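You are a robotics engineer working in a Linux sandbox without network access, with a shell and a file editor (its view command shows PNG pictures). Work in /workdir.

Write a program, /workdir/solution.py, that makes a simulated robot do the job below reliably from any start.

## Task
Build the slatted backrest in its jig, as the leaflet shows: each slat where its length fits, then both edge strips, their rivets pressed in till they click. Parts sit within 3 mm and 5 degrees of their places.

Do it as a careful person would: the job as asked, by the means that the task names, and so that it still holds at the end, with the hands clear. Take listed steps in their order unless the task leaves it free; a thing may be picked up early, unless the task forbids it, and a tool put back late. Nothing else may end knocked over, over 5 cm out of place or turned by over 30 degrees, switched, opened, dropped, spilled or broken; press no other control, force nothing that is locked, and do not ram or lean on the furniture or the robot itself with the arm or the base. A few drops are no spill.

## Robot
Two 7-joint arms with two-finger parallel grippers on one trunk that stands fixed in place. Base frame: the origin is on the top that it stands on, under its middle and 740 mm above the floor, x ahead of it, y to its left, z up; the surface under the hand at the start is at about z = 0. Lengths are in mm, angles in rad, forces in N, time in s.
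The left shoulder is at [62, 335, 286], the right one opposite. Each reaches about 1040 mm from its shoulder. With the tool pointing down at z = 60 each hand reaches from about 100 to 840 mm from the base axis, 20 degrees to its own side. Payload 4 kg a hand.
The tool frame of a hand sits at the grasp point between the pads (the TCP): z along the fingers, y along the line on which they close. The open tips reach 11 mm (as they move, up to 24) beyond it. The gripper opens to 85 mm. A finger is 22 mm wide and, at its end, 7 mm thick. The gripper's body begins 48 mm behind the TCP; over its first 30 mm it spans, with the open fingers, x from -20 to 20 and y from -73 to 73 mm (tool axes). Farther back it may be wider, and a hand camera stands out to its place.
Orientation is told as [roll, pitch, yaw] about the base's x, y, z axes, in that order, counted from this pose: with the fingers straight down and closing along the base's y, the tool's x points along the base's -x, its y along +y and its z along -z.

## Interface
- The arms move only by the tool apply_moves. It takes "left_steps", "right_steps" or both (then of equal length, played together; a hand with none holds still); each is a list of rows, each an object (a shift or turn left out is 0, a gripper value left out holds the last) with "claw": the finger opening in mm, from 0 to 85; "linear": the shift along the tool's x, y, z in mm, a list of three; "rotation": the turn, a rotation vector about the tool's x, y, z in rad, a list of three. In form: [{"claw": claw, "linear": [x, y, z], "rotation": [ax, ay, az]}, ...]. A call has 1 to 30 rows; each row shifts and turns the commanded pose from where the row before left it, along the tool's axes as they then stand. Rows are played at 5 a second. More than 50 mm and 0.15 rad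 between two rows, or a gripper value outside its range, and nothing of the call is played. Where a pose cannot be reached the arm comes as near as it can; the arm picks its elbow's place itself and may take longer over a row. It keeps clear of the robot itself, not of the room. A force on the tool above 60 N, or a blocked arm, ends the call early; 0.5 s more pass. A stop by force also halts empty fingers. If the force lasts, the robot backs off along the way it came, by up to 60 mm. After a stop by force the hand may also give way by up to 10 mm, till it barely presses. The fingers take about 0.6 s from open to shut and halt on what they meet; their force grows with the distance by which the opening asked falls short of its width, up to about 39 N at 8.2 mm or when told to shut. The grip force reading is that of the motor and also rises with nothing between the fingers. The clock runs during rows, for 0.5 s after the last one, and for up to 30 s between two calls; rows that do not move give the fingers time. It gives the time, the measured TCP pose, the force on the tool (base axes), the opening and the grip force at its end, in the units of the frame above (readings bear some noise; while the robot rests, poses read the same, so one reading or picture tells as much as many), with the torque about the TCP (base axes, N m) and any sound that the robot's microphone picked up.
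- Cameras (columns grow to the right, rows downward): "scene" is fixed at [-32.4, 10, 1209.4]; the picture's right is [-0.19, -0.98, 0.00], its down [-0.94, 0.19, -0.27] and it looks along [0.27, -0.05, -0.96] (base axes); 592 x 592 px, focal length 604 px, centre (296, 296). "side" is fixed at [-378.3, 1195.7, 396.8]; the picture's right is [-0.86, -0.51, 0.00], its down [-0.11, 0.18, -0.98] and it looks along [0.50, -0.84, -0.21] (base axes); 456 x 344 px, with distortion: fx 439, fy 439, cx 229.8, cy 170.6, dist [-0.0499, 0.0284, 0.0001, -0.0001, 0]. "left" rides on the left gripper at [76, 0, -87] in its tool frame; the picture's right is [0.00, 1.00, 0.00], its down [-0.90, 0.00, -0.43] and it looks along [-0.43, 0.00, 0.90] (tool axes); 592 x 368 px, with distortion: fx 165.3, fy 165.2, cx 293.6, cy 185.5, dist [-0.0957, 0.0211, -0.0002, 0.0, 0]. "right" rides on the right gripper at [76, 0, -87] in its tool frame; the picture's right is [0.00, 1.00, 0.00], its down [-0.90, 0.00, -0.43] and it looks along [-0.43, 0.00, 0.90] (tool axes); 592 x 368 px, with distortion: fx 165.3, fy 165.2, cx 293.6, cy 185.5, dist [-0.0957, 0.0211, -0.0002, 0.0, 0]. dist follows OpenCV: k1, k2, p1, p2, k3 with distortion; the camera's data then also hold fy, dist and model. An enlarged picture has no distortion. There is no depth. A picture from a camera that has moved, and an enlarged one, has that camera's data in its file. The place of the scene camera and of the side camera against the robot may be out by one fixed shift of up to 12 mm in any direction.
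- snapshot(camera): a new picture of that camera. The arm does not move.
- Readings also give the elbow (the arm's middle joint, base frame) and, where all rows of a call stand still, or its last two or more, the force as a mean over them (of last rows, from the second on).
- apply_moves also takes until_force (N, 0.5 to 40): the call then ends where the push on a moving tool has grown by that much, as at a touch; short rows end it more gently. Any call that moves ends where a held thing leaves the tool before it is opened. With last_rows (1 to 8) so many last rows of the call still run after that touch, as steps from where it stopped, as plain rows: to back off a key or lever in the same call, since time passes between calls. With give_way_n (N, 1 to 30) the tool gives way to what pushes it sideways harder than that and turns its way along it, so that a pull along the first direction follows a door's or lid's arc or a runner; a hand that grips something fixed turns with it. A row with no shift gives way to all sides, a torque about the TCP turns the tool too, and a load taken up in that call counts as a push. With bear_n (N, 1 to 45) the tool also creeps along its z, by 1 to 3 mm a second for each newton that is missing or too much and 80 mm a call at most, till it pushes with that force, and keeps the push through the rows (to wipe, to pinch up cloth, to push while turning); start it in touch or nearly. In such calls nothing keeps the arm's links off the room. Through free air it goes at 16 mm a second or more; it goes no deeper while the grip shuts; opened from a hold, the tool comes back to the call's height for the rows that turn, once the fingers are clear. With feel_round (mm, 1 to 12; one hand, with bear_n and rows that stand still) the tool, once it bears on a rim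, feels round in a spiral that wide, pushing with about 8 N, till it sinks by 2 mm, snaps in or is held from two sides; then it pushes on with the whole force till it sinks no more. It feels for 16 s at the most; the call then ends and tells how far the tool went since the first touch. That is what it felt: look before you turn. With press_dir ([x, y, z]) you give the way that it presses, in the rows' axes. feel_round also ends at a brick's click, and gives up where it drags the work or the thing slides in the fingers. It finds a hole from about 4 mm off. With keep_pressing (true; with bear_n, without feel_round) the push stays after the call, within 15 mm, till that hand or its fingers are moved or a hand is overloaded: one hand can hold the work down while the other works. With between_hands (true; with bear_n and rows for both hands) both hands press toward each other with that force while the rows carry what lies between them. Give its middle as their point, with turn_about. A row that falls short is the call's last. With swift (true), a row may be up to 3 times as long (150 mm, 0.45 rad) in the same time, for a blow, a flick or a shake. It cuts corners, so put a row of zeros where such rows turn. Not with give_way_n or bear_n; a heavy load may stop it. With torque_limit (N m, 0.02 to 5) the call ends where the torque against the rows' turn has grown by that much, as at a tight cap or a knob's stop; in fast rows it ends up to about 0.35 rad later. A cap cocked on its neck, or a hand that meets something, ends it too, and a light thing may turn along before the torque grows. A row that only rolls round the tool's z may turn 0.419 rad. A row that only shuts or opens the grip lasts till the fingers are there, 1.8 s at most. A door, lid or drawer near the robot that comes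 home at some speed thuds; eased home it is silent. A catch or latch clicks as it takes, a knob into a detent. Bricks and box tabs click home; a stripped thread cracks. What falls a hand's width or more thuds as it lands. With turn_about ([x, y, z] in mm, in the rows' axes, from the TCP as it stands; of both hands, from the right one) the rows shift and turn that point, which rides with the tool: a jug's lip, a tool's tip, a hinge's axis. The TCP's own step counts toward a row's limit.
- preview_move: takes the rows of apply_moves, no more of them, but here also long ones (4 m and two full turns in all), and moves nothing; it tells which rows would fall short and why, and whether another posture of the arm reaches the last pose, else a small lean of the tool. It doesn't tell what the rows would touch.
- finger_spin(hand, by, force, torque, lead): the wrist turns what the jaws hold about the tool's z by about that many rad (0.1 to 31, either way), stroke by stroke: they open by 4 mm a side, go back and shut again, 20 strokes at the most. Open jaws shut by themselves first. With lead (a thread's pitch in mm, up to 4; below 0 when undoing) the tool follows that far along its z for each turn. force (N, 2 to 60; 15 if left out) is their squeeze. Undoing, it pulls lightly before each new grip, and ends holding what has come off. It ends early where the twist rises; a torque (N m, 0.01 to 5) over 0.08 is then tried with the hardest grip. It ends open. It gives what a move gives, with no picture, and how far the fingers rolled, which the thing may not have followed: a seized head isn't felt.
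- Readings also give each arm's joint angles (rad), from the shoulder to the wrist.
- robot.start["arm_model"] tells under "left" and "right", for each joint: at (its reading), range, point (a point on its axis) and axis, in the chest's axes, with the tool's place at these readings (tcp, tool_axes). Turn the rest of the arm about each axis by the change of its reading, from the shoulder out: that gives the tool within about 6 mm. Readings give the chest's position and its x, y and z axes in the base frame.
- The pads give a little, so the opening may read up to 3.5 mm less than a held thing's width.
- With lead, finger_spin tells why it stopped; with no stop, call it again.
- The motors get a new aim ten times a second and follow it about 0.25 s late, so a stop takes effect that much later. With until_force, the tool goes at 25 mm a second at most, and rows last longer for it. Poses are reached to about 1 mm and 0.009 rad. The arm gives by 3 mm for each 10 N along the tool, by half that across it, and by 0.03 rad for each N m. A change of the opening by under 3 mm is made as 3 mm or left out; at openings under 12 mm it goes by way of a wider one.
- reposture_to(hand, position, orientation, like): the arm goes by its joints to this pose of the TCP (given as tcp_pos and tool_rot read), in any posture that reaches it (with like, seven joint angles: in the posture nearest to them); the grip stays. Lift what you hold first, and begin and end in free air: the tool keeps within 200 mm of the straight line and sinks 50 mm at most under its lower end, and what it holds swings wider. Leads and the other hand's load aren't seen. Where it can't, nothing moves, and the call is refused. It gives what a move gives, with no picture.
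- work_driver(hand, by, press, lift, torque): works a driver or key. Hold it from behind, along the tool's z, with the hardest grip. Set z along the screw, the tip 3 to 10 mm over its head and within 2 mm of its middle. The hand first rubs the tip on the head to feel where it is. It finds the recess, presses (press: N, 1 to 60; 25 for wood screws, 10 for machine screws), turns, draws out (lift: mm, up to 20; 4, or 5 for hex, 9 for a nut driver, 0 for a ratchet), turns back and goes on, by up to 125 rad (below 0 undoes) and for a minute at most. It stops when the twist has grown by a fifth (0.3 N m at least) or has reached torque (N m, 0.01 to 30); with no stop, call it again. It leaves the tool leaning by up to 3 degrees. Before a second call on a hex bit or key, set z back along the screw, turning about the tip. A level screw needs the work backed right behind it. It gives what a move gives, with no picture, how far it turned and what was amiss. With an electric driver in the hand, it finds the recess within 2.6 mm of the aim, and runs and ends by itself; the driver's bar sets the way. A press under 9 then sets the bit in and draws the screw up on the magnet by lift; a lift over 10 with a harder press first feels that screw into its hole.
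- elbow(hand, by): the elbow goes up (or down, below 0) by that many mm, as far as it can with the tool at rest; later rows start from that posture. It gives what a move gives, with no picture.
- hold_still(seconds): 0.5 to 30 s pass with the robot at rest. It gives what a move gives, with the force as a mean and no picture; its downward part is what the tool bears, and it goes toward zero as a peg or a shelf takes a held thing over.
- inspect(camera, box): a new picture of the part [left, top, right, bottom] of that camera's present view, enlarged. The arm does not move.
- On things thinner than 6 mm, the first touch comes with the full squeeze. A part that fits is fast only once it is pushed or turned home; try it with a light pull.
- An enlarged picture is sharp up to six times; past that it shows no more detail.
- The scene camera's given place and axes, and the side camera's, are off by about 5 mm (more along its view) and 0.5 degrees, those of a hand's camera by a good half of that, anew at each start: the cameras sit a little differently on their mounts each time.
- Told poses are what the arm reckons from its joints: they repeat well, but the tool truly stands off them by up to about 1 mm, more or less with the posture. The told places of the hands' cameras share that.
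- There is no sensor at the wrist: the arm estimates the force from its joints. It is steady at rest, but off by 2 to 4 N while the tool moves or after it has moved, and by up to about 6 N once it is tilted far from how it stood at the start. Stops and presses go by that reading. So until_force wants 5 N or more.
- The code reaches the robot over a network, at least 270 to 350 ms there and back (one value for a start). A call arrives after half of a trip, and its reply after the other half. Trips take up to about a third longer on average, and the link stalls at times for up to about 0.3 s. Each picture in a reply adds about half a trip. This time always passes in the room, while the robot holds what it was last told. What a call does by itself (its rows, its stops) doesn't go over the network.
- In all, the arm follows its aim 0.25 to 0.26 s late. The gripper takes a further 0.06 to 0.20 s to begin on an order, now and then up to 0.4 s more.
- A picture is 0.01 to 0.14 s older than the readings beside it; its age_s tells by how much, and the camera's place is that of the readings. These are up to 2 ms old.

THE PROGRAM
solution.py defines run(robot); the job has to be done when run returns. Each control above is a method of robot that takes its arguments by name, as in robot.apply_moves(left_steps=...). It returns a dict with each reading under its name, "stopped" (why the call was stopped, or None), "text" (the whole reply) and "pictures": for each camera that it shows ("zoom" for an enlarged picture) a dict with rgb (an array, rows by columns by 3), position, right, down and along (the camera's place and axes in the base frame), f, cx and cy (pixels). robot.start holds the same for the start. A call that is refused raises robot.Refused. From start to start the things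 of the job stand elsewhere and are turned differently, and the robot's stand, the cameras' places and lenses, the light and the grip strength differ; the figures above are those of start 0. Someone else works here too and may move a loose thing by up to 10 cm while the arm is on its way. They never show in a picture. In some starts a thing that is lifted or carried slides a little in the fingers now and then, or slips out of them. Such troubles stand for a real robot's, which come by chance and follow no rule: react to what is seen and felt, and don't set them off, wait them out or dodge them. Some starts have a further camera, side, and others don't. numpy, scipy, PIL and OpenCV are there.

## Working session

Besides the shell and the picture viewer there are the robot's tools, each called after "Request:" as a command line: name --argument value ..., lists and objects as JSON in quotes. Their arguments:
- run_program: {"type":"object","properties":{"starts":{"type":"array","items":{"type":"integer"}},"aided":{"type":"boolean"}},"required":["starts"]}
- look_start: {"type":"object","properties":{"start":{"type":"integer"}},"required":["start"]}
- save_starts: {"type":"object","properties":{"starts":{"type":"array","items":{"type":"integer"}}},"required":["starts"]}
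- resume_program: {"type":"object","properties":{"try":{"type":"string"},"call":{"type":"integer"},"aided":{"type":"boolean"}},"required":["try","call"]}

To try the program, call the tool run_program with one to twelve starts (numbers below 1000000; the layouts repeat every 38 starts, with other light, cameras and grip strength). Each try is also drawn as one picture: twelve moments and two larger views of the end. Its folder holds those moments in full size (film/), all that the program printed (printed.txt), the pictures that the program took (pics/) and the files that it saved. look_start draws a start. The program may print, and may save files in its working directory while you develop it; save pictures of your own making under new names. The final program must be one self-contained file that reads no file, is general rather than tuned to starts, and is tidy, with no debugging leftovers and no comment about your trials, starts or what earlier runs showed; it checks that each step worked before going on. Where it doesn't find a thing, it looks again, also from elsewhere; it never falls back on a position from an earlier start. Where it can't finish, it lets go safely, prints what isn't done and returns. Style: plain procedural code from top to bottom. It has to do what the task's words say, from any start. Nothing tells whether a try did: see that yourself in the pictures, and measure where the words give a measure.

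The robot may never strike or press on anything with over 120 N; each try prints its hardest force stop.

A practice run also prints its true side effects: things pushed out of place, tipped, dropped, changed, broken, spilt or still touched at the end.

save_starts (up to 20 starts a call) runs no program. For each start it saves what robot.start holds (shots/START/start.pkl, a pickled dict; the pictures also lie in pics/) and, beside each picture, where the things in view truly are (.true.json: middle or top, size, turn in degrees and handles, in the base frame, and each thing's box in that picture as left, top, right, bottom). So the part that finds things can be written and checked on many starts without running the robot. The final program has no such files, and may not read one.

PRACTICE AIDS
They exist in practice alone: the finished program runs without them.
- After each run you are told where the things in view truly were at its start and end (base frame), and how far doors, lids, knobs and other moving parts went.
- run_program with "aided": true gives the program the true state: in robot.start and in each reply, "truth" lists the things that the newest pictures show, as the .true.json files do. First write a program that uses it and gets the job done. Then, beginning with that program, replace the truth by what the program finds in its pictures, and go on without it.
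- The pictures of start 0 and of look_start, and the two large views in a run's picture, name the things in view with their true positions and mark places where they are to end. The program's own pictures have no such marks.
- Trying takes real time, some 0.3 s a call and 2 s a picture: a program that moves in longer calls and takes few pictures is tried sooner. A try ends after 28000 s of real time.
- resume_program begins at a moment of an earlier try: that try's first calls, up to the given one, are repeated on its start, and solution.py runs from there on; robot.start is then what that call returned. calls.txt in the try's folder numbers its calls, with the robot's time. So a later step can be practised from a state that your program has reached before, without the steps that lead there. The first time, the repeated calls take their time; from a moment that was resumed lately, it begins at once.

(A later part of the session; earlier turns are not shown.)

```bash
cd /workdir; cat src/e_grips.py src/f_seats.py
```

```text
# ---------------------------------------------------------------------------------- choosing grips

def seating_grips(thing):
    """Grips with which a part can go straight into its seat."""
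    shape, grips = thing.shape, []
    if shape is RIVET:
        # The head sits at the finger tips, and the shank slants out of them toward the camera.
        # With the rivet upright, a corner of each finger droops and limits how deep it goes into its hole.
        axis = thing.pose[:3, 0]
        for slant, offset, spare in itertools.product(np.radians((24, 28, 32, 36, 40)), (0, 2, 4, 6), (11, 7, 4)):
            lean, droop = np.arccos(np.clip(-axis[2], -1, 1)) - slant, (11 + offset) * np.sin(slant)
            if lean < 1.1 and droop < 7.3:
                tips = tool_pose(thing.pose[:3, 3], heading_of(axis), lean)
                tool = tips @ pose((offset, 0, 2.5 - tip_reach(shape.width)))
                cost = 0.3 * (droop - 4) + 4 * max(0, lean - 0.95)
                grips.append(SimpleNamespace(cost=cost + 3 / spare, tool=tool, opening=shape.width + spare))
    elif thing.pose[2, 2] > 0.9:
        # Only the thin finger tips fit between the slats, and beside a strip they come down on the rim.
        for side, lean, offset, less, spare in itertools.product((0, np.pi), (0, 0.15, -0.15, 0.3, -0.3),
                                                                 (12, 25, 0, 40, -15), (0, 1.5), (13, 8, 5)):
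            if shape is STRIP:
                top, bite = STRIP_THICK, 5.5 - 11 * abs(lean) - less
            else:
                top = slat_top(shape.length, offset)
                bite = 6.5 - 8 * abs(lean - slat_top(shape.length, offset + 1) + top) - less
            if bite > 3.5:
                tips = thing.pose @ pose(heading=side) @ tool_pose((offset, 0, top - bite), 0, lean)
                cost = abs(offset - 12) / 20 + 5 * abs(lean) + less
                grips.append(SimpleNamespace(cost=cost + 3 / spare, tool=tips @ pose((0, 0, -tip_reach(shape.width))),
                                             opening=shape.width + spare))
    return grips


def shifting_grips(thing):
    """Grips with which a part can at least be lifted and laid down elsewhere."""
    shape, along = thing.shape, heading_of(thing.pose[:3, 0])
    if shape is RIVET:
        # Best across its head; between the jig and the holder the fingers can only close along the gap.
        turns = np.r_[np.arange(16) * np.pi / 8, np.arange(4) * np.pi / 2 + heading_of(job.frame[:3, 0]) - along]
        lying = abs(thing.pose[2, 0]) < 0.8
        holds = [(lying * (1.5 * abs(np.sin(turn)) + abs(np.sin(2 * turn))), shape.points, turn) for turn in turns]
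        offsets, spares, bites = np.arange(-9, 9.1, 1.5), (11, 7, 4), (5.5, 3.5, 2, 0.8)
    else:
        # A slat on its back is taken lightly by an end, so that it can be rolled with its arch on the table.
        on_back = thing.pose[2, 2] < -0.5 and shape is not STRIP
        holds = [(abs(abs(piece[:, 0].mean()) - on_back * (shape.length / 2 - 15)) / 20, piece, turn)
                 for piece in shape.pieces[1::3] for turn in (0, np.pi)]
        offsets, spares, bites = (0, 5, -5), (24, 11, 7, 4), (12, 9, 5.5, 3.5, 2)[2 * on_back:]
    grips, care = [], 1 if is_measured(thing) else 4
    for cost, piece, turn in holds:
        points = apply(thing.pose, piece)
        across = points @ towards(along + turn + np.pi / 2)
        contact = (points[across < across.min() + 1.5].mean(0) + points[across > across.max() - 1.5].mean(0)) / 2
        width = np.ptp(across)
        for lean, bite in itertools.product((0, 0.3, -0.3, 0.55, -0.55), bites):
            tool = tool_pose(contact, along + turn, lean) @ pose((0, 0, bite - tip_reach(width)))
            grips += [SimpleNamespace(cost=cost + abs(lean) + abs(offset) / 10 + care * (4 / bite + 3 / spare),
                                      tool=moved(tool, offset * tool[:3, 0]), opening=width + spare)
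                      for offset in offsets for spare in spares]
    return grips


def obstacles(skip=None):
    """Height maps for work close to things, each with the cost of being clear by no more than its margin."""
    return SimpleNamespace(near=[(cost, height_map(margin, skip)) for cost, margin in ((0, 4), (0.6, 2), (1.5, 1))],
                           travel=travel_map())


def pose_cost(hand, tool, opening, load, maps):
    """The cost of lowering a hand into a pose from above, or None if that cannot be done."""
    points = apply(tool, hand_cloud(round(opening), 2))
    if headroom(points, maps.near[-1][1]) <= 1.2 or (joints := posture(hand, tool)) is None:
        return None
    if hover_over(hand, tool, moving_cloud(opening, load), maps.travel) is None:
        return None
    tightness = next(cost for cost, heights in maps.near if headroom(points, heights) > 1.2)
    return tightness + strain(joints) + setbacks_at(hand, tool)


def best_seating(hand, load, seat, maps):
    """The best tool pose that has a held part over its seat; its goal is the part's pose in the frame."""
    options = []
    for turn in np.arange(24) * np.pi / 12 if seat.shape is RIVET else (0, np.pi):
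        goal = pose(seat.local[:3, 3], turn) @ pose(-seat.local[:3, 3]) @ seat.local
        tool = job.frame @ moved(goal, (SHANK if seat.shape is RIVET else 14) * UP) @ inv(load.pose)
        # A rivet's tip shows best against the length of the strip.
        outward = np.sign(goal[0, 3]) * np.cos(heading_of(job.frame[:3, :3].T @ tool[:3, 0]))
        cost = 0.4 * (1 - outward) * (seat.shape is RIVET)
        options.append(SimpleNamespace(cost=cost, hand=hand, tool=tool, goal=goal))
    return cheapest(options, lambda option, allowed: pose_cost(hand, option.tool, load.shape.width, load, maps))


def best_grip(thing, grips, maps, seat=None):
    """The best of some grips for either hand, or None. With a seat, the hand must get there as well."""
    def judge(grip, allowed):
        cost = pose_cost(grip.hand, grip.tool, grip.opening, None, maps)
        if cost is None or seat is None or cost >= allowed:
            return cost
        load = SimpleNamespace(shape=thing.shape, pose=inv(grip.tool) @ thing.pose)
        seating = best_seating(grip.hand, load, seat, maps)
        return None if seating is None else cost + seating.total

    return cheapest([SimpleNamespace(hand=hand, **vars(grip)) for grip in grips for hand in job.calibrated], judge)


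def best_tipping(thing, maps):
    """The best way to tip over a bar that lies on its side on the open table, or None."""
    shape = thing.shape
    if shape is RIVET or abs(thing.pose[2, 1]) < 0.98:
        return None
    stroke = -unit(thing.pose[:3, 2] * [1, 1, 0]) * (shape.width + SLAT_THICK)
    swept = apply(thing.pose, shape.points) + np.linspace(0, stroke, 4)[:, None]
    if swept[..., 2].min() > 4 or maps.near[0][1][cells(swept)].max() > TABLE:
        return None
    options = []
    for end, side in itertools.product((-1, 1), repeat=2):
        # The tips trail a little and so bear on the front edge alone; flat on top they would only drag the bar.
        corner = apply(thing.pose, [end * (shape.length / 2 - 10), 0, 0]) * [1, 1, 0] + shape.width * UP
        tool = tool_pose(corner, heading_of(side * stroke), -0.33 * side) @ pose((-2 * side, 0, -tip_reach(0)))
        options += [SimpleNamespace(cost=0, hand=hand, tool=tool, stroke=stroke) for hand in job.calibrated]

    def judge(push, allowed):
        costs = [pose_cost(push.hand, moved(push.tool, shift), 0, None, maps) for shift in (0, stroke - 12 * UP)]
        return None if None in costs else max(costs)

    return cheapest(options, judge)


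# ----------------------------------------------------------------------------- taking and putting

def look_again(hand, thing):
    """Measure a part once more from right above it; gives the level move that it needs against its known pose."""
    if thing.shape is RIVET:
        picture = photograph(hand, thing.pose[:3, 3] + ring(25, 4))
        fit = locate_near([picture], RIVET, thing.pose, (1.5, 1.5, 1.5, 1e-6, 0.05, 0.05))
        # One picture hardly tells the distance, but the rivet's height is known.
        fit.pose[:3, 3] = ground_points(picture, project(picture, fit.pose[:3, 3]), thing.pose[2, 3])[0]
    else:
        pictures = [photograph(hand, bar_end(thing.shape, thing.pose, side)) for side in (-1, 1)]
        fit = locate_near(pictures, thing.shape, thing.pose, (2, 2, 0.7, 0.02, 0.005, 0.01),
                          same_colour(thing.shape, job.placed + job.loose))
    if fit.share < 0.55 or fit.best_end < 0.3:
        raise Setback("the part does not lie where it was seen")
    turn = Rotation.from_matrix(fit.pose[:3, :3] @ thing.pose[:3, :3].T).as_rotvec()[2]
    return pose(fit.pose[:3, 3], turn) @ pose(-thing.pose[:3, 3])


def bar_end(shape, where, side):
    return apply(where, box(side * (shape.length / 2 + np.array([-35, 20])), (-24, 24), [0]))


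def take(thing, grip):
    """Grip a part and lift it."""
    hand, arm = grip.hand, job.arm[grip.hand]
    job.attempt = grip
    set_fingers(hand, grip.opening)
    approach(hand, grip.tool)
    job.missed_at = middle_of(thing)
    forget(thing)
    tool = look_again(hand, thing) @ grip.tool if is_measured(thing) else grip.tool
    steer(hand, moved(tool, (arm.tool[2, 3] - tool[2, 3]) * UP))
    if lower(hand, arm.tool[2, 3] - tool[2, 3]):
        if arm.tool[2, 3] > tool[2, 3] + 2.5:
            raise Setback("the fingers came down on something")
        rise(hand, 2)  # The tips reach further as the fingers close.
    note(job.robot.apply_moves(**{hand + "_steps": [{"claw": 0.0}]}))
    if arm.opening < 3.5 or arm.squeeze < 10:
        raise Setback("the fingers found nothing")
    arm.load = SimpleNamespace(shape=thing.shape, pose=inv(grip.tool) @ thing.pose, width=arm.opening)
    job.missed_at = None
    lift_clear(hand)


def release(hand, spare):
    """Open the fingers just enough; gives the part that they held, which counts as a loose one again."""
    arm = job.arm[hand]
    part = SimpleNamespace(shape=arm.load.shape, pose=arm.tool @ arm.load.pose, share=1.0, ends=0.0)
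    arm.load = None
    job.loose.append(part)
    note(job.robot.apply_moves(**{hand + "_steps": [{"claw": float(arm.opening + spare)}, {}]}))
    return part


def attitudes(hand):
    """The best ways to hold the hand while it lays its part on the table, with the TCP over the origin.

    A slat on its back is rolled as far as there is room for, so that it falls on its side.
    """
    arm, ways = job.arm[hand], []
    shape = arm.load.shape
    on_back = shape.colour == "slat" and arm.load.pose[2, 2] > 0.7
    for roll in (0, 0.8, -0.8, 0.95, -0.95) if on_back else (0,):
        options = []
        for lean in np.arange(-12, 21) * 0.05:
            tool = pose(roll=roll) @ tool_pose((0, 0, 0), 0, lean)
            part = tool @ arm.load.pose
            heights = apply(part, shape.points)[:, 2]
            height = 0.6 - min(apply(tool, hand_cloud(round(arm.opening + 5), 99))[:, 2].min(), heights.min() + 1)
            pitch = np.arcsin(np.clip(-part[2, 0], -1, 1))
            cost = 5 * abs(pitch - RIVET_SLANT) if shape is RIVET else 80 * abs(pitch)
            cost += 15 * on_back * (0.95 - abs(roll))
            cost += 0.1 * (heights.mean() + height) + 0.2 * (heights.min() + height) + 0.3 * abs(lean)
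            options.append(SimpleNamespace(cost=cost, tool=moved(tool, height * UP), part=moved(part, height * UP)))
        ways += sorted(options, key=lambda option: option.cost)[:3 if shape is RIVET else 1]
    return ways


def cost_of_lying(shape, where, maps):
    """How hard it will be to go on with a part once it has settled from a pose."""
    heading, _, roll = Rotation.from_matrix(where[:3, :3]).as_euler("ZYX")
    pitch, roll = (RIVET_SLANT, 0) if shape is RIVET else (0, round(2 * roll / np.pi) * np.pi / 2)
    lying = SimpleNamespace(shape=shape, pose=on_table(shape, pose(where[:3, 3], heading, pitch, roll)))
    grips = [grip for grip in seating_grips(lying) if grip.opening > shape.width + 10 and grip.cost < 2.4]
    step = best_grip(lying, grips, maps) or best_tipping(lying, maps)
    return 4 if step is None else step.total - step.cost


def drawn_back(tool):
    """A leaning hand's pose once it has drawn back on the level, which also helps a rolled slat over."""
    return moved(tool, tool[:3, 2] * [-35, -35, 0])


def set_down(hand):
    """Lay the part in the hand on a free spot, as well as can be for taking it again."""
    arm, maps = job.arm[hand], obstacles()
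    shape, options = arm.load.shape, []
    free, roomy = (np.maximum(part_heights(margin), job.room_for_links) <= TABLE for margin in (20, 45))
    spots = box(np.arange(165, 750, 30), SHOULDER[hand][1] + np.arange(-540, 541, 30), [0])
    costs = (norm((spots - job.frame[:3, 3])[:, :2], axis=1) / 150
             + norm((spots - arm.tool[:3, 3])[:, :2], axis=1) / 600
             + sum(1.5 * (norm(spots - used, axis=1) < 60) for used in job.spots))
    headings = np.arange(0, 2 * np.pi, np.pi / (6 if shape is RIVET else 12))
    for way, heading in itertools.product(attitudes(hand), headings):
        turn = pose(heading=heading)
        under = cells(spots[:, None] + apply(turn @ way.part, shape.points[::7]))
        fits, totals = free[under].all(1), costs + way.cost + 1.5 * ~roomy[under].all(1)
        options += [SimpleNamespace(cost=cost, hand=hand, way=way, place=moved(turn, spot))
                    for spot, cost in zip(spots[fits], totals[fits])]

    def judge(option, allowed):
        option.tool = option.place @ option.way.tool
        cost = pose_cost(hand, option.tool, arm.opening + 5, arm.load, maps)
        if cost is None or pose_cost(hand, drawn_back(option.tool), arm.opening + 5, None, maps) is None:
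            return None
        for error in (0, -0.3, 0.3) if shape is RIVET else (0,):
            if cost < allowed:
                cost += cost_of_lying(shape, option.place @ pose(heading=error) @ option.way.part, maps)
        return cost

    job.attempt = spot = cheapest(options, judge)
    if spot is None:
        raise Setback("there is no free spot on the table")
    approach(hand, spot.tool)
    lower(hand, arm.tool[2, 3] - spot.tool[2, 3])
    job.spots.append(spot.place[:3, 3])
    part = release(hand, 5)
    if shape is not RIVET and part.pose[2, 2] < 0.9:
        job.missed_at = middle_of(part)
    slide(hand, drawn_back(arm.aim), 3)
    lift_clear(hand)


def tip_over(thing, push):
    """Roll a bar from its side onto its lower face: the shut finger tips bear on an end and draw it over."""
    hand, arm = push.hand, job.arm[push.hand]
    job.attempt = push
    set_fingers(hand, 0)
    approach(hand, push.tool)
    job.missed_at = middle_of(thing)
    forget(thing)
    lower(hand, arm.tool[2, 3] - push.tool[2, 3] - 2)
    slide(hand, arm.aim, rest=8, bear_n=8)
    slide(hand, moved(arm.aim, push.stroke), 1.0, bear_n=8)
    arm.aim = arm.tool
    rise(hand, 30, 6)
    lift_clear(hand)
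# -------------------------------------------------------------------------------- slats and strips

def list_seats():
    """The seats of the slats, the strips and the rivets, each with its part's pose in the frame."""
    def seat(name, shape, local):
        return SimpleNamespace(name=name, shape=shape, local=local, pose=job.frame @ local, clicked=False)

    slats = [seat(f"slat {k + 1}", slat, pose((POCKET_PITCH * (3 - k), 0, -POCKET_DEPTH), np.pi / 2))
             for k, slat in enumerate(SLATS)]
    strips = [seat(f"strip {k + 1}", STRIP, pose((first + second) / 2, heading_of(first - second)))
              for k, (first, second) in enumerate((HOLES[:2], HOLES[2:]))]
    rivets = [seat(f"rivet {k + 1}", RIVET, pose(hole + (STRIP_THICK + HEAD_THICK / 2) * UP, 0, np.pi / 2))
              for k, hole in enumerate(HOLES)]
    return slats, strips, rivets


def sight_bar(hand, shape, guess, goal):
    """Measure a bar and the frame in close pictures of the bar's ends and of those of its goal."""
    pictures = [photograph(hand, np.vstack([bar_end(shape, where, side) for where in (guess, job.frame @ goal)]))
                for side in (-1, 1)]
    roll = 0.02 if job.arm[hand].load is None else 0.002  # A part may slide between the pads, but not roll.
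    bar = locate(pictures, shape, guess, (2, 1, 1.5, roll, 0.02, 0.01), 3)
    if bar.share < 0.72 or bar.best_end < 0.7:
        wide = photograph(hand, apply(guess, shape.points))
        rough = locate([wide], shape, guess, (8, 2, 4, roll, 0.1, 0.02), 14)
        bar = max(bar, locate(pictures, shape, rough.pose, (2, 1, 1.5, roll, 0.02, 0.01), 3), key=quality)
    if bar.share < 0.5:
        raise Setback("the part is not seen where it should be")
    return bar.pose, sight_frame(pictures, job.placed + [bar])


def misfit(shape, where, goal):
    """How far a bar's ends lie from those of its goal, at the most: sideways or along, and above them."""
    ends = box((-shape.length / 2, shape.length / 2), [0], [0])
    errors = apply(where, ends) - apply(goal, ends[::int(np.sign(where[:3, 0] @ goal[:3, 0]) or 1)])
    return abs(errors[:, :2]).max(), errors[:, 2].max()


def is_seated(seat, where):
    """Whether a part with some pose in the frame lies in a seat; a rivet may still stand proud."""
    if seat.shape is RIVET:
        offset = (where - seat.local)[:3, 3]
        return norm(offset[:2]) < 4 and offset[2] < 11 and where[2, 0] < -0.93
    aside, above = misfit(seat.shape, where, seat.local)
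    # A slat gets that low only in its pockets, while a strip lies freely within the rim.
    return where[2, 2] > 0.99 and (above < 4.5 and aside < 1.5 if seat.shape is STRIP else above < 2.8 and aside < 7)


def line_up(hand, goal):
    """Steer the bar in the hand straight above its goal; gives how far off it was, and its height above it."""
    arm = job.arm[hand]
    bar, frame = sight_bar(hand, arm.load.shape, arm.tool @ arm.load.pose, goal)
    arm.load.pose, height = inv(arm.tool) @ bar, (inv(frame) @ bar - goal)[2, 3]
    steer(hand, frame @ moved(goal, height * UP) @ inv(arm.load.pose))
    return misfit(arm.load.shape, inv(frame) @ bar, goal)[0], height


def lay_bar(hand, seat, goal):
    """Lower the bar in the hand into its seat, let go of it and check how it lies."""
    arm, shape = job.arm[hand], seat.shape
    _, height = line_up(hand, goal)
    lower(hand, height - (FRAME_RIM if shape is STRIP else POCKET_DEPTH) - 3)
    for shift in [(0, 0, 0), (0, 0, 0), *ring(0.9, 4)]:
        for _ in range(3):
            aside, height = line_up(hand, moved(goal, shift))
            if aside < 1.2:
                break
        above = arm.aim
        touch(hand, height + 5)
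        bar, frame = sight_bar(hand, shape, arm.tool @ arm.load.pose, goal)
        arm.load.pose = inv(arm.tool) @ bar
        if is_seated(seat, inv(frame) @ bar):
            break
        slide(hand, moved(above, max(0, arm.aim[2, 3] + 4 - above[2, 3]) * UP))
    else:
        job.missed_at = seat.pose[:3, 3]
        raise Setback("the part does not go into its seat")
    part = release(hand, 4 if shape is STRIP else 2.5)
    rise(hand, 15, 5)
    part.pose, frame = sight_bar(hand, shape, part.pose, goal)
    if not is_seated(seat, inv(frame) @ part.pose):
        raise Setback("the part does not lie in its seat")
    forget(part)


# ------------------------------------------------------------------------------------------ rivets

def sight_rivet(hand, seat):
    """Measure the rivet in the hand and its hole in one picture; gives the picture and the hole's middle."""
    arm = job.arm[hand]
    strip = min((thing for thing in job.placed if thing.shape is STRIP),
                key=lambda thing: norm(thing.pose[:3, 3] - seat.pose[:3, 3]))
    hole = apply(strip.pose, [np.sign(apply(inv(strip.pose), seat.pose[:3, 3])[0]) * STRIP_HOLE, 0, STRIP_THICK])
    guess = arm.tool @ arm.load.pose
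    picture = photograph(hand, np.vstack([apply(guess, RIVET.points), hole + ring(15, 8)]))
    picture.open |= silhouette(picture, RIVET.pieces[1:], guess, 12)
    fits = []
    for slant in (0, 0.25, -0.25, 0.5, -0.5):
        slid = arm.tool @ pose(arm.load.pose[:3, 3], 0, slant) @ pose(-arm.load.pose[:3, 3]) @ arm.load.pose
        fits.append(locate([picture], RIVET, slid, (1.5, 1.5, 1.5, 1e-6, 0.1, 0.1), 3))
        if fits[-1].share > 0.75:
            break
    rivet = max(fits, key=lambda fit: fit.share)
    if rivet.share < 0.5:
        raise Setback("the rivet does not sit in the fingers as it should")
    arm.load.pose = inv(arm.tool) @ rivet.pose
    seen = locate_near([picture], STRIP, strip.pose, (1.5, 1.5, 0.01, 0.002, 0.002, 0.005), [rivet])
    if min(seen.share, seen.best_end) < 0.4:
        raise Setback("the strip's hole is not seen")
    return picture, apply(seen.pose @ inv(strip.pose), hole)


def probe(hand, tool, floor):
    """Lift the tool a little, move it over the place of a pose and go down to a height or till it touches."""
    arm = job.arm[hand]
    rise(hand, 2.5)
    steer(hand, moved(tool, (arm.tool[2, 3] - tool[2, 3]) * UP))
    touch(hand, arm.aim[2, 3] - floor)


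def insert_rivet(hand, seat):
    """Stand the rivet in the hand in its hole. A touch beside the hole shows where its tip truly is."""
    arm, tip = job.arm[hand], np.array([HEAD_THICK / 2 + SHANK, 0, 0])
    for height in (15, 6):
        _, hole = sight_rivet(hand, seat)
        rivet = arm.tool @ arm.load.pose
        beside = 7 * unit(arm.tool[:3, 1] * [1, 1, 0])
        beside *= np.sign(beside @ (job.frame[:3, 3] - hole))
        upright = nudge(np.r_[0, 0, 0, np.cross(rivet[:3, 0], -UP)])
        steer(hand, pose(hole + beside + height * UP) @ upright @ pose(-apply(rivet, tip)) @ arm.tool)
    if not touch(hand, 12):
        raise Setback("the rivet's tip does not find the strip")
    surface = arm.tool[2, 3]
    for _ in range(4):
        picture, hole = sight_rivet(hand, seat)
        standing = ground_points(picture, project(picture, apply(arm.tool @ arm.load.pose, tip)), hole[2])[0]
        target = moved(arm.tool, hole - standing)
        probe(hand, target, surface - 12)
        if surface - arm.tool[2, 3] > 4.5:
            break
    else:
        raise Setback("the rivet does not go into the strip")
    # Where the two holes are not in line, the rivet draws the strip about till it finds the frame's.
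    for shift in FEELING_PLACES:
        if surface - arm.tool[2, 3] > STRIP_THICK + 1:
            break
        probe(hand, moved(target, job.frame[:3, :2] @ shift), surface - 12)
    else:
        raise Setback("the rivet does not go into the frame")
    hole += (arm.tool - target)[:3, 3] * [1, 1, 0]
    part = release(hand, 8)
    part.pose = pose(hole + 5.5 * UP, 0, np.pi / 2)
    slide(hand, moved(arm.aim, 10 * UP - 15 * arm.aim[:3, 2]), 6)
    lift_clear(hand)
    if fit_in_hole([photograph(hand, hole + ring(25, 4))], hole).share < 0.8:
        raise Setback("the rivet does not stand in its hole")
    forget(part)


def press_rivet(seat):
    """Push a rivet that stands in its hole home with the shut finger tips, till it clicks."""
    top = seat.pose[:3, 3] + (HEAD_THICK / 2 + DOME) * UP
    behind_tips, headings = pose((0, 0, -tip_reach(0))), np.arange(16) * np.pi / 8
    options = [SimpleNamespace(cost=4 * abs(lean), hand=hand, tool=tool_pose(top, heading, lean) @ behind_tips)
               for hand, heading, lean in itertools.product(job.calibrated, headings, (0, 0.18, -0.18, 0.36, -0.36))]
    maps = obstacles(seat)
    job.attempt = push = cheapest(options, lambda option, allowed: pose_cost(option.hand, option.tool, 0, None, maps))
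    if push is None:
        raise Setback("no hand reaches the rivet")
    hand, arm = push.hand, job.arm[push.hand]
    set_fingers(hand, 0)
    approach(hand, push.tool)
    clicks = job.clicks
    lower(hand, arm.tool[2, 3] - push.tool[2, 3] - 12)
    idle = note(job.robot.hold_still(seconds=0.5))[hand + "_contact_force"][2]
    touch(hand, 16)
    for _ in range(20):
        if job.clicks > clicks or arm.force[2] - idle > 49:
            break
        slide(hand, moved(arm.aim, -2 * UP), rest=1)
    slide(hand, moved(arm.aim, (arm.tool[2, 3] - arm.aim[2, 3] + 15) * UP), 6)
    if job.clicks == clicks:
        raise Setback("the rivet did not click")
    seat.clicked = True
```

```bash
cd /workdir; cat src/z_run.py; cat dev/ed.py; cat dev/hooks.py
```

```text
# ---------------------------------------------------------------------------------------- the job

def begin(robot):
    """Raise both hands, map the table, find the frame, calibrate the cameras and list the parts."""
    vars(job).update(robot=robot, arm={hand: SimpleNamespace(load=None) for hand in HANDS}, camera={}, table_tone={},
                     mount={hand: np.eye(4) for hand in HANDS}, calibrated=[], frame=None, jig={}, loose=[], placed=[],
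                     attempt=None, setbacks=[], missed_at=None, blanks=[], spots=[], parking=False, clicks=0,
                     stands=list(SHOULDER.values()), table=np.zeros((MAP_SIZE[1] // 4, MAP_SIZE[0] // 4), np.uint8),
                     tops=TALL, gauged=[])
    note(robot.start)
    pictures = []
    for hand in HANDS:
        arm = job.arm[hand]
        arm.aim = arm.tool
        job.camera[hand] = inv(arm.tool) @ told_pose(robot.start["pictures"][hand])
        job.stands.append(arm.tool[:3, 3])
        rise(hand, max(0, 340 - arm.tool[2, 3]), 30)
        pictures.append(photograph(hand))
    map_room(pictures)
    job.frame = find_frame(pictures)
    pictures = []
    for x in (330, 440):
        pictures += scan_table(x, 427)
        job.frame = find_frame(pictures)
        if job.frame is not None:
            break
    else:
        raise Setback("the frame is nowhere to be seen")
    find_parts(pictures)
    map_room([])
    for hand in HANDS[::-1] * 2:
        if hand not in job.calibrated and norm((job.frame[:3, 3] - SHOULDER[hand])[:2]) < 720:
            with contextlib.suppress(Setback):
                calibrate(hand)
    if not job.calibrated:
        raise Setback("no camera could be calibrated")
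    job.loose = []
    find_parts(pictures)
    map_room([])


def reposition(thing, maps):
    """Tip a part over or move it, so that it can be gripped for its seat."""
    if push := best_tipping(thing, maps):
        tip_over(thing, push)
    elif grip := best_grip(thing, shifting_grips(thing), maps):
        take(thing, grip)
        set_down(grip.hand)
    elif all(norm(middle_of(thing) - place) > 60 for place in job.gauged):
        job.gauged.append(middle_of(thing))
        gauge_obstacles(middle_of(thing))
    else:
        thing.ends = 0.0
        job.blanks.append(thing)
        raise Setback("no hand gets a grip on the part")


def fill_seat(seat):
    """Fetch a part for a seat. Put it in, or first bring it into a better position."""
    seat.pose = job.frame @ seat.local
    thing = min(search(seat.shape), key=lambda thing: (thing.shape is not seat.shape,
                                                       norm(middle_of(thing) - seat.pose[:3, 3]) - 300 * thing.share))
    on_frame = norm((middle_of(thing) - job.frame[:3, 3])[:2]) < 150
    if not is_sure(thing) or (thing.shape is not RIVET and (thing.pose[2, 2] < 0.99 or on_frame)):
        thing = examine(thing)
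    if thing.shape is not seat.shape and is_measured(thing):
        job.blanks.append(thing)
        raise Setback("it is another slat")
    if thing.shape is seat.shape and thing.share > 0.6 and is_seated(seat, inv(job.frame) @ thing.pose):
        forget(thing)
        job.placed.append(seat)
        return
    maps = obstacles(thing)
    grip = best_grip(thing, seating_grips(thing), maps, seat) if is_measured(thing) else None
    if grip is None or grip.total > 6:
        reposition(thing, maps)
        return
    take(thing, grip)
    hand = grip.hand
    job.attempt = seating = best_seating(hand, job.arm[hand].load, seat, maps)
    approach(hand, seating.tool)
    if seat.shape is RIVET:
        insert_rivet(hand, seat)
    else:
        lay_bar(hand, seat, seating.goal)
    seat.pose = job.frame @ seat.local
    job.placed.append(seat)


def review(seats):
    """Look over bars that were put in their seats; those that are seen there no longer count as missing."""
    pictures = look_twice(apply(job.frame, ring(60, 4)), 300, apply(job.frame, frame_outline(-10, 0)))
    frame = sight_frame(pictures, job.placed)
    for seat in seats:
        fit = locate(pictures, seat.shape, frame @ seat.local, (2, 2, 2, 0.02, 0.01, 0.01), 3)
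        aside, above = misfit(seat.shape, inv(frame) @ fit.pose, seat.local)
        if fit.share < 0.5 or aside > 2.5 or above > 4:
            job.placed = [other for other in job.placed if other is not seat]
            job.missed_at = seat.pose[:3, 3]


def recover():
    """After a setback: remember the pose that failed, lay down what is held and lift the hands."""
    for hand in HANDS * 3:
        if job.attempt is not None:
            job.setbacks.append(job.attempt)
            job.attempt = None
        with contextlib.suppress(Setback):
            lift_clear(hand)
            if job.arm[hand].load is not None:
                set_down(hand)


def work_through(seats, is_done, step):
    """Repeat a step on the first seat that is not done, with a limited number of tries for each."""
    for seat in seats:
        trouble = "the part could not be gripped well"
        for _ in range(30):
            if is_done(seat):
                break
            job.attempt = None
            try:
                step(seat)
            except Setback as setback:
                trouble = setback
                recover()
        if not is_done(seat):
            raise Setback(f"{seat.name}: {trouble}")


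def is_filled(seat):
    return any(thing is seat for thing in job.placed)


def lay_all(seats):
    """Put bars in their seats, and go on only once they are all seen to lie there."""
    for _ in range(3):
        work_through(seats, is_filled, fill_seat)
        with contextlib.suppress(Setback):
            review(seats)
        if all(map(is_filled, seats)):
            job.loose = [thing for thing in job.loose if thing.shape.colour != seats[0].shape.colour]
            return
    raise Setback("the parts do not stay in their seats")


def stand_clear(hand):
    """Lay down on the spot what the hand may still hold, and take the hand well away from the work."""
    arm = job.arm[hand]
    with contextlib.suppress(Setback):
        if arm.load is not None:
            lower(hand, arm.tool[2, 3])
            release(hand, 8)
    with contextlib.suppress(Setback):
        lift_clear(hand)
        if arm.tool[2, 3] < 200:
            rise(hand, 80)
            for tool in parking_places(hand)[:1]:
                travel(hand, tool)


def run(robot):
    slats = strips = rivets = []
    try:
        begin(robot)
        slats, strips, rivets = list_seats()
        lay_all(slats)
        lay_all(strips)
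        work_through(rivets, is_filled, fill_seat)
        job.loose = []
        work_through(rivets, lambda seat: seat.clicked, press_rivet)
        print("The backrest is built.")
    except Exception as trouble:
        undone = [seat.name for seat in slats + strips if not is_filled(seat)]
        undone += [seat.name for seat in rivets if not seat.clicked]
        print(f"The backrest is not finished ({trouble}). Not done: {', '.join(undone) or 'all of it'}.")
    for hand in HANDS:
        stand_clear(hand)
import glob
def sub(old, new):
    hits=[f for f in sorted(glob.glob('/workdir/src/?_*.py')) if old in open(f).read()]
    assert len(hits)==1 and open(hits[0]).read().count(old)==1, (hits, old)
    t=open(hits[0]).read(); open(hits[0],'w').write(t.replace(old,new))
def redef(name, text):
    import re
    for f in sorted(glob.glob('/workdir/src/?_*.py')):
        t=open(f).read(); m=re.search(r'^def '+name+r'\(.*?(?=\n\n\n\S|\Z)',t,re.S|re.M)
        if m:
            new=t[:m.start()]+text.strip('\n')+t[m.end():]
            new=re.sub(r'\n{4,}','\n\n\n',new).rstrip('\n')+'\n'; open(f,'w').write(new); return
    raise KeyError(name)
# ---- development hooks (not part of the final program)
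import pickle as _pk, time as _time
np.set_printoptions(precision=2, suppress=True, linewidth=190)
_log = open('log.txt', 'a'); _n = [0]
def log(*a):
    print(*a, file=_log, flush=True)
def desc(T): return np.r_[T[:3, 3], np.degrees(Rotation.from_matrix(T[:3, :3]).as_euler('ZYX'))]
_develop = develop
def develop(hand, shot, tool, opening):
    p = _develop(hand, shot, tool, opening); p.n = _n[0]; _n[0] += 1
    ok, jpg = cv2.imencode('.png', shot['rgb'][..., ::-1])
    _pk.dump(dict({k: v for k, v in shot.items() if k != 'rgb'}, png=jpg, hand=hand, tool=tool, opening=opening, mount=job.mount[hand],
                  tone=job.table_tone[hand], cal=hand in job.calibrated), open(f'p{p.n:03d}.pkl', 'wb'))
    return p
_note = note
def note(reply):
    _note(reply); job.now = reply.get('time_s', getattr(job, 'now', 0))
    extra = [l for l in reply.get('text', '').split('\n') if l and not l.startswith(('stops so far', 'left_', 'right_', 'chest', 'time', 'right joints', 'left joints', 'zoom'))]
    if extra and 'zoom' not in reply.get('pictures', {}): log('   reply', job.now, extra)
    return reply
def _wrap(name, after=None):
    f = globals()[name]
    def g(*a, **k):
        t = _time.process_time()
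        try: r = f(*a, **k)
        except Setback as e:
            log('!!', name, 'Setback:', e, 'pic', _n[0], 't', job.now); raise
        if after: after(r, _time.process_time() - t, *a, **k)
        return r
    globals()[name] = g
def _name(sh): return 'rivet' if sh is RIVET else 'strip' if sh is STRIP else 'frame' if sh is FRAME else f'slat{[s is sh for s in SLATS].index(True)}'
def _parts(r, t, *a, **k):
    for x in job.loose: log('  part', _name(x.shape), desc(x.pose), round(getattr(x, 'share', -1), 2), round(getattr(x, 'ends', -1), 2))
    _save()
def _save():
    cv2.imwrite('room.png', np.clip(np.maximum(height_map(0), 0)[::2, ::2] ** 0.5 * 12, 0, 255).astype(np.uint8))
    _pk.dump(dict(table=job.table, stands=job.stands, frame=job.frame, mount=job.mount, tone=job.table_tone, camera=job.camera, calibrated=job.calibrated,
                  loose=[(_name(x.shape), x.pose) for x in job.loose], placed=[(_name(x.shape), x.pose) for x in job.placed],
                  lens={h: {k: v for k, v in job.robot.start['pictures'][h].items()} for h in HANDS}), open(f'state{_n[0]:03d}.pkl', 'wb'))
_wrap('find_parts', _parts)
_wrap('find_frame', lambda r, t, *a: log('frame', None if r is None else desc(r), round(t, 1)))
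_wrap('calibrate', lambda r, t, h: log('calibrated', h, desc(job.mount[h]), 'frame', desc(job.frame)))
_wrap('look', lambda r, t, *a, **k: log(' look', r.hand, 'pic', r.n, desc(r.tool), job.arm[r.hand].joints, 'cpu', round(t, 1), 't', job.now))
_wrap('plan', lambda r, t, h, *a: (r is None or len(r) > 1 or t > 1) and log('  plan', h, r and [desc(x[0]).round() for x in r], round(t, 1)))
_wrap('travel')
def _fmt(o): return None if o is None else f"{o.hand} cost {o.cost:.1f}/{o.total:.1f} {desc(o.tool)} open {getattr(o,'opening',0):.0f}"
_locate = locate
def locate(pictures, shape, guess, spread, reach, hidden_by=()):
    r = _locate(pictures, shape, guess, spread, reach, hidden_by)
    _fits.append(([p.n for p in pictures], _name(shape), guess, r.pose, r.share, r.ends))
    if getattr(job, 'verbose', 0) and shape is not FRAME: log('    fit', _name(shape), 'pics', [p.n for p in pictures], desc(r.pose), 'moved', desc(inv(guess) @ r.pose), f'{r.share:.2f}/{r.ends:.2f}')
    return r
_fits = []
def _verbose(name, level):
    f = globals()[name]
    def g(*a, **k):
        old, job.verbose = getattr(job, 'verbose', 0), level
        try: return f(*a, **k)
        finally: job.verbose = old
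    globals()[name] = g
for _f in ('review', 'look_again', 'sight_bar', 'sight_rivet', 'insert_rivet'): _verbose(_f, 1)
_verbose('locate_near', 0)
_wrap('locate_near', lambda r, t, p, sh, g, *a: log('    fit', _name(sh), 'pics', [x.n for x in p], desc(r.pose), 'moved', desc(inv(g) @ r.pose), f'{r.share:.2f}/{r.best_end:.2f}'))
_wrap('examine', lambda r, t, x: log('examined', _name(r.shape), desc(r.pose), f'{r.share:.2f}/{r.ends:.2f}', 'cpu', round(t, 1)))
_wrap('take', lambda r, t, x, g: log('took', _name(x.shape), _fmt(g), 'width', job.arm[g.hand].opening, job.arm[g.hand].squeeze, 't', job.now))
_wrap('set_down', lambda r, t, h: log('set down', _fmt(job.attempt), desc(job.loose[-1].pose), 'cpu', round(t, 1), 't', job.now))
_wrap('misfit', lambda r, t, sh, a, b: log('   misfit', np.array(r), desc(inv(b) @ a)))
_wrap('touch', lambda r, t, h, d: log('   touch', r, job.arm[h].tool[:3, 3], job.arm[h].force))
_wrap('press_rivet', lambda r, t, s: log('pressed', s.name, _fmt(job.attempt), 't', job.now))
_wrap('review', lambda r, t, s: log('reviewed', [x.name for x in s if not is_filled(x)]))
_wrap('sight_frame', lambda r, t, *a: log('   frame', desc(r), round(t, 1)))
_press = press_rivet
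def press_rivet(seat):
    log('== press', seat.name, 'pic', _n[0], 'call', _calls[0], 't', job.now); _snap()
    try: _press(seat)
    except Setback as e:
        log('!!!!', seat.name, e); _events.append(f'press {seat.name}: {e}')
        if sum(e.startswith('press') for e in _events) > 5: raise _Abort()
        raise
_fill = fill_seat
def fill_seat(seat):
    if sum(e.startswith(seat.name) for e in _events) >= 7 or _calls[0] > 1300: raise _Abort()
    log('==', seat.name, 'pic', _n[0], 'call', _calls[0], 't', job.now); _snap()
    try: _fill(seat)
    except Setback as e:
        log('!!!!', seat.name, e, 'pic', _n[0], 't', job.now); _events.append(f'{seat.name}: {e}'); raise
_events = []; _calls = [0]
class _Abort(Exception): pass
def _snap():
    _save(); _pk.dump(_fits, open('fits.pkl', 'wb'))
    d = {k: v for k, v in vars(job).items() if k not in ('robot', 'room', 'room_for_links', 'attempt', 'loose', 'placed', 'setbacks', 'blanks')}
    d.update(blanks=[dict(vars(x), shape=_name(x.shape)) for x in job.blanks], loose=[dict(vars(x), shape=_name(x.shape)) for x in job.loose], placed=[x.name for x in job.placed],
             setbacks=[SimpleNamespace(hand=x.hand, tool=x.tool) for x in job.setbacks], lens=job.robot.start['pictures'], n=_n[0])
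    _pk.dump(d, open(f'job{_calls[0]:04d}.pkl', 'wb'))
class _Count:
    def __init__(s, r): s.__dict__['r'] = r
    def __getattr__(s, k):
        v = getattr(s.r, k)
        if k in ('start', 'Refused'): return v
        def g(*a, **kw):
            _calls[0] += 1
            try: return v(*a, **kw)
            except s.r.Refused as e: _calls[0] -= 1; log('   refused', k, str(e)[:200]); raise
        return g
_run = run
def run(robot):
    t = _time.time()
    try: _run(_Count(robot))
    except _Abort: print('ABORTED')
    finally:
        _snap(); print('events', '; '.join(e.replace('the part ', '').replace(' out of the fingers', '')[:40] for e in _events), 'clicks', job.clicks, round(_time.time() - t), 's real', round(_time.process_time()), 'cpu')
_wrap('tip_over', lambda r, t, x, p: log('tipped', desc(x.pose), _fmt(p), 't', job.now))
_wrap('gauge_obstacles', lambda r, t, p: log('gauged', p, 't', job.now))
_slide = slide
def slide(hand, target, step=15.0, rest=0, **options):
    r = _slide(hand, target, step, rest, **options)
    if 'bear_n' in options: log('   bear', job.arm[hand].tool[:3, 3], job.arm[hand].force)
    return r
```

```bash
cd /workdir; cat src/c_vision.py
```

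```text
# ------------------------------------------------------------------------------------- pictures

def told_pose(shot):
    told = pose(shot["position"])
    told[:3, :3] = Rotation.from_matrix(np.c_[shot["right"], shot["down"], shot["along"]]).as_matrix()
    return told


def view_of(picture):
    """The pose that takes base coordinates to camera coordinates."""
    return inv(picture.told @ job.mount[picture.hand])


def pixels(picture, points):
    """Picture places of points in camera coordinates."""
    return picture.centre + picture.f * points[..., :2] / np.maximum(points[..., 2:], 1.0)


def project(picture, points):
    return pixels(picture, apply(view_of(picture), points))


def ground_points(picture, places, z):
    """Where the rays through picture places come down to the height z."""
    camera = inv(view_of(picture))
    rays = np.c_[(np.atleast_2d(places) - picture.centre) / picture.f, np.ones(np.size(places) // 2)] @ camera[:3, :3].T
    return camera[:3, 3] + rays * ((z - camera[2, 3]) / np.minimum(rays[:, 2], -0.05))[:, None]


def sample(image, places, smooth=True):
    """Image values at an array of picture places; 0 outside the image."""
    grid = np.clip(places, -9999, 9999).astype(np.float32)
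    return cv2.remap(image, grid[..., 0], grid[..., 1], cv2.INTER_LINEAR if smooth else cv2.INTER_NEAREST)


def fill(mask, corners, value=1):
    hull = cv2.convexHull(np.round(8 * np.clip(corners, -9999, 9999)).astype(np.int32))
    return cv2.fillConvexPoly(mask, hull, value, shift=3)


def silhouette(picture, pieces, where, grow=0):
    mask = np.zeros(picture.rgb.shape[:2], np.uint8)
    view = view_of(picture) @ where
    for piece in pieces:
        points = apply(view, piece)
        if points[:, 2].min() > 1:
            fill(mask, pixels(picture, points))
    return cv2.dilate(mask, disc(grow))


def disc(radius):
    size = 2 * int(round(radius)) + 1
    return cv2.getStructuringElement(cv2.MORPH_ELLIPSE, (size, size))


def tones(rgb):
    """Per pixel: lack of green, warmth and brightness, as logarithms."""
    red, green, blue = np.moveaxis(np.log(cv2.GaussianBlur(rgb, (0, 0), 1.0) + 2), -1, 0)
    return np.dstack([red + blue - 2 * green, red - blue, green])


def table_tone(rgb):
    """The commonest greenish tone of a wide picture."""
    values = tones(rgb).reshape(-1, 3)
    values = values[(values[:, 2] > 3.7) & (values[:, 2] < 5.45)]
    values = values[values[:, 0] < np.percentile(values[:, 0], 15) + 0.1]
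    return np.median(values, 0)


def colour_maps(rgb, table):
    """How much each pixel looks like each kind of thing (0 to 1). A strip is blue, but in glare only just."""
    grey, warm, light = np.moveaxis(tones(rgb) - table.astype(np.float32), -1, 0)

    def above(values, level, width):
        return np.clip(0.5 + (values - level) / width, 0, 1)

    strip, wood = above(-warm, 0.40, 0.2), above(warm, 0.38, 0.2)
    neutral = above(grey, 0.17, 0.12) * (1 - strip) * (1 - wood)
    backdrop = ((neutral < 0.3) & (light > -1.0)).astype(np.float32)
    level = cv2.blur(light * backdrop, (121, 121)) / (cv2.blur(backdrop, (121, 121)) + 0.02)
    bright = above(light - level, -0.28, 0.2)
    dark = np.maximum(neutral * (1 - bright), above(level - light, 1.0, 0.3))
    bare = above(-abs(grey), -0.13, 0.06) * above(-abs(warm), -0.22, 0.1)
    return {"table": bare * (1 - dark), "wood": wood * (1 - dark), "blue": strip * (1 - dark),
            "strip": above(-warm, 0.14, 0.2), "grey": neutral, "slat": neutral * bright, "dark": dark}


def develop(hand, shot, tool, opening):
    """Turn a picture of the robot's into one with camera pose, colour maps and the mask of what is in view."""
    picture = SimpleNamespace(hand=hand, rgb=np.asarray(shot["rgb"], np.float32), told=told_pose(shot), tool=tool,
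                              f=shot["f"], centre=np.array([shot["cx"], shot["cy"]]) - 0.5, opening=opening)
    if hand not in job.table_tone:
        job.table_tone[hand] = table_tone(picture.rgb)
    picture.colours = colour_maps(picture.rgb, job.table_tone[hand])
    margin = picture.f * (0.004 if hand in job.calibrated else 0.05)
    picture.open = 1 - silhouette(picture, gripper_pieces(opening), tool, margin + 1)
    picture.open[:4] = picture.open[-4:] = picture.open[:, :4] = picture.open[:, -4:] = 0
    return picture


# ------------------------------------------------------------------------------ fitting outlines

def visible_edges(picture, shape, view, mask):
    """The shape's edge samples that can be seen: points, picture places, outward normals, lip flags."""
    edges = shape.edges
    rays = inv(view)[:3, 3] - edges[:, :3]
    first, second = (edges[:, 6:9] * rays).sum(1) > 0, (edges[:, 9:12] * rays).sum(1) > 0
    lip = edges[:, 12] > 0
    edges = edges[np.where(lip, first, first & ~second if shape is FRAME else first != second)]
    points = apply(view, edges[:, :3])
    places = pixels(picture, points)
    along = pixels(picture, apply(view, edges[:, :3] + 0.1 * edges[:, 3:6])) - places
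    normals = unit(along[:, ::-1] * [1, -1])
    outward = np.where(edges[:, 12:] > 0, edges[:, 9:12], edges[:, 6:9] + edges[:, 9:12])
    outward = pixels(picture, apply(view, edges[:, :3] + 0.1 * outward)) - places
    normals *= np.where((normals * outward).sum(1) < 0, -1, 1)[:, None]
    keep = points[:, 2] > 20
    for strip in same_colour(STRIP, job.placed) if shape is RIVET else ():
        keep &= (abs(apply(inv(view_of(picture) @ strip.pose), points)) > STRIP.points.max(0) + [0, 0, 0.5]).any(1)
    if keep.any():
        keep &= sample(mask, places[None], False)[0] > 0
        if shape.colour in ("slat", "strip") or shape is RIVET:
            own = silhouette(picture, shape.pieces, inv(view_of(picture)) @ view)
            keep &= (sample(own, (places + 2.0 * normals)[None], False)[0] == 0) | (edges[:, 12] > 0)
    return edges[keep, :3], places[keep], normals[keep], edges[keep, 12] > 0


def find_edges(picture, colour, places, normals, lip, reach):
    """How far along its normal each edge lies from its expected place, and whether it is a clear one."""
    steps = np.arange(-np.ceil(reach) - 4, np.ceil(reach) + 4.1, 0.5)
    lines = places[:, None] + steps[None, :, None] * normals[:, None]
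    along = (normals[:, ::-1] * [1, -1])[:, None]
    profile = sum(sample(picture.rgb, lines + k * along) for k in (-1, 0, 1)) / 3
    slope = 2 * ndimage.gaussian_filter1d(profile, 1.6, axis=1, order=1)
    strength = np.where(lip[:, None], -slope.sum(2) / np.sqrt(3), norm(slope, axis=2))
    member = sample(picture.colours[colour], lines)
    leaving = np.where(lip[:, None], 1, np.clip(np.roll(member, 5, 1) - np.roll(member, -5, 1), 0, 1))
    if colour == "dark":
        leaving = np.maximum(leaving, 0.5 * (slope.sum(2) > 0))
    peak = (strength >= np.roll(strength, 1, 1)) & (strength > np.roll(strength, -1, 1)) & (abs(steps) <= reach)
    height, width = picture.open.shape
    peak &= ((lines > 2) & (lines < [width - 3, height - 3])).all(2)
    score = peak * np.sqrt(np.maximum(strength, 0)) * (0.15 + leaving) * np.exp(-0.5 * (steps / reach) ** 2)
    rows, best = np.arange(len(places)), np.clip(score.argmax(1), 1, len(steps) - 2)
    before, top, after = (strength[rows, best + k] for k in (-1, 0, 1))
    offsets = steps[best] + 0.25 * np.clip((before - after) / np.minimum(before - 2 * top + after, -1e-6), -1, 1)
    clear = (score[rows, best] > 0) & (top > 2.0)
    return offsets, clear * (0.25 + 0.75 * leaving[rows, best])


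def fit_outlines(sights, spread, reaches, changes=0.0):
    """Find the small changes that lay outlines on their pictures.

    A sight is (picture, shape, mask, view), where view(changes) takes the shape to the camera.
    spread is each change's expected size, and reaches the search width of each round in mm.
    Gives the changes, the outline's visible points and whether each of them lies on an edge.
    """
    spread = np.asarray(spread, float)
    changes = changes + np.zeros(len(spread))
    for reach_mm in reaches:
        matrix, pull = np.diag(spread ** -2.0), -changes / spread ** 2
        seen, hits = [np.zeros((0, 3))], [np.zeros(0, bool)]
        for picture, shape, mask, view in sights:
            points, places, normals, lip = visible_edges(picture, shape, view(changes), mask)
            if len(points) < 5:
                continue
            scale = picture.f / np.median(apply(view(changes), points)[:, 2])
            reach = max(2.0, reach_mm * scale)
            offsets, trust = find_edges(picture, shape.colour, places, normals, lip, reach)
            if shape is FRAME and reach_mm > 1.3:
                trust[lip] = 0  # Shadows in the pockets look like their lips, so the rim comes first.
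            slopes = np.array([((pixels(picture, apply(view(changes + step), points)) - places) * normals).sum(1)
                               for step in np.diag(spread * 1e-3)]).T / (spread * 1e-3)
            weights = trust / (1 + (offsets / (0.35 * reach)) ** 2) ** 2 / max(1.0, 0.4 * reach) ** 2
            matrix += slopes.T @ (slopes * weights[:, None])
            pull += slopes.T @ (weights * offsets)
            seen.append(points)
            hits.append((trust > 0.4) & (abs(offsets) < max(1.2, 0.5 * scale)))
        changes += np.linalg.solve(matrix, pull)
    return changes, np.vstack(seen), np.concatenate(hits)


def locate(pictures, shape, guess, spread, reach, hidden_by=()):
    """Refine a shape's pose. spread: shifts and turns about its own axes and, for a slat, its stretch.

    A picture from a second place may be a little off against the first.
    The result's share is the part of the outline that lies on edges; ends is the same for a bar's poorer end.
    """
    def view(picture):
        apart = norm(picture.told[:3, 3] - pictures[0].told[:3, 3]) > 5
        return lambda changes: (view_of(picture) @ moved(guess, apart * changes[7:]) @ nudge(changes)
                                @ np.diag([1 + changes[6], 1, 1, 1]))

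    sights = [(picture, shape, uncovered(picture, hidden_by), view(picture)) for picture in pictures]
    reaches = [*np.geomspace(reach, 0.6, 3 + int(2 * np.log(reach / 0.6))), 0.6]
    changes, points, hits = fit_outlines(sights, (*spread, 1e-6)[:7] + (0.3, 0.3, 0.3), reaches)
    end_begins = shape.points[:, 0].max() - np.where(abs(points[:, 1]) < 4, 15, 1.5)
    ends = [side * points[:, 0] > end_begins for side in (-1, 1)]
    ends = [1.0 if shape is RIVET else hits[end].sum() / max(end.sum(), 4) for end in ends]
    return SimpleNamespace(shape=shape, pose=guess @ nudge(changes), stretch=1 + changes[6], hits=hits.sum(),
                           share=hits.sum() / max(len(hits), 20), ends=min(ends), best_end=max(ends))


def locate_near(pictures, shape, guess, spread, hidden_by=()):
    """Locate a shape that may lie some millimetres beside a guess, as when another camera has measured it."""
    fits = []
    for shift in (0 * UP, *ring(2.5, 6), *ring(5, 10)):
        fits.append(locate(pictures, shape, moved(guess, shift), spread, 3, hidden_by))
        if min(fits[-1].share, fits[-1].best_end) > 0.85:
            break
    return max(fits, key=lambda fit: fit.share + 0.5 * fit.best_end)


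def same_colour(shape, things):
    return [thing for thing in things if thing.shape.colour == shape.colour]


def uncovered(picture, things):
    """The mask of the pixels that show neither the hand nor one of the things."""
    mask = picture.open
    for thing in things:
        mask = mask & (1 - silhouette(picture, thing.shape.pieces, thing.pose, 1 + picture.f / 150))
    return mask


def photograph(hand, points=None, margin=6):
    """An enlarged picture of some points of the room, or the whole view without distortion."""
    arm, lens = job.arm[hand], job.robot.start["pictures"][hand]
    size = np.array(lens["rgb"].shape[1::-1], float)
    low, high = np.zeros(2), size
    if points is not None:
        rays = apply(inv(arm.tool @ job.camera[hand] @ job.mount[hand]), np.atleast_2d(points))
        rays = np.clip(rays[:, :2] / np.maximum(rays[:, 2:], 1), -2, 2)
        square = (rays ** 2).sum(1, keepdims=True)
        distortion = 1 + lens["dist"][0] * square + lens["dist"][1] * square ** 2
        places = lens["f"] * rays * distortion + [lens["cx"], lens["cy"]]
        half = size / 2 * np.clip(((np.ptp(places, axis=0) + 2 * margin) / size).max(), 1 / 6, 1)
        centre = np.clip((places.min(0) + places.max(0)) / 2, half, size - half)
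        low, high = centre - half, centre + half
    reply = note(job.robot.inspect(camera=hand, box=np.r_[low, high].tolist()))
    return develop(hand, reply["pictures"]["zoom"], arm.tool, arm.opening)
```

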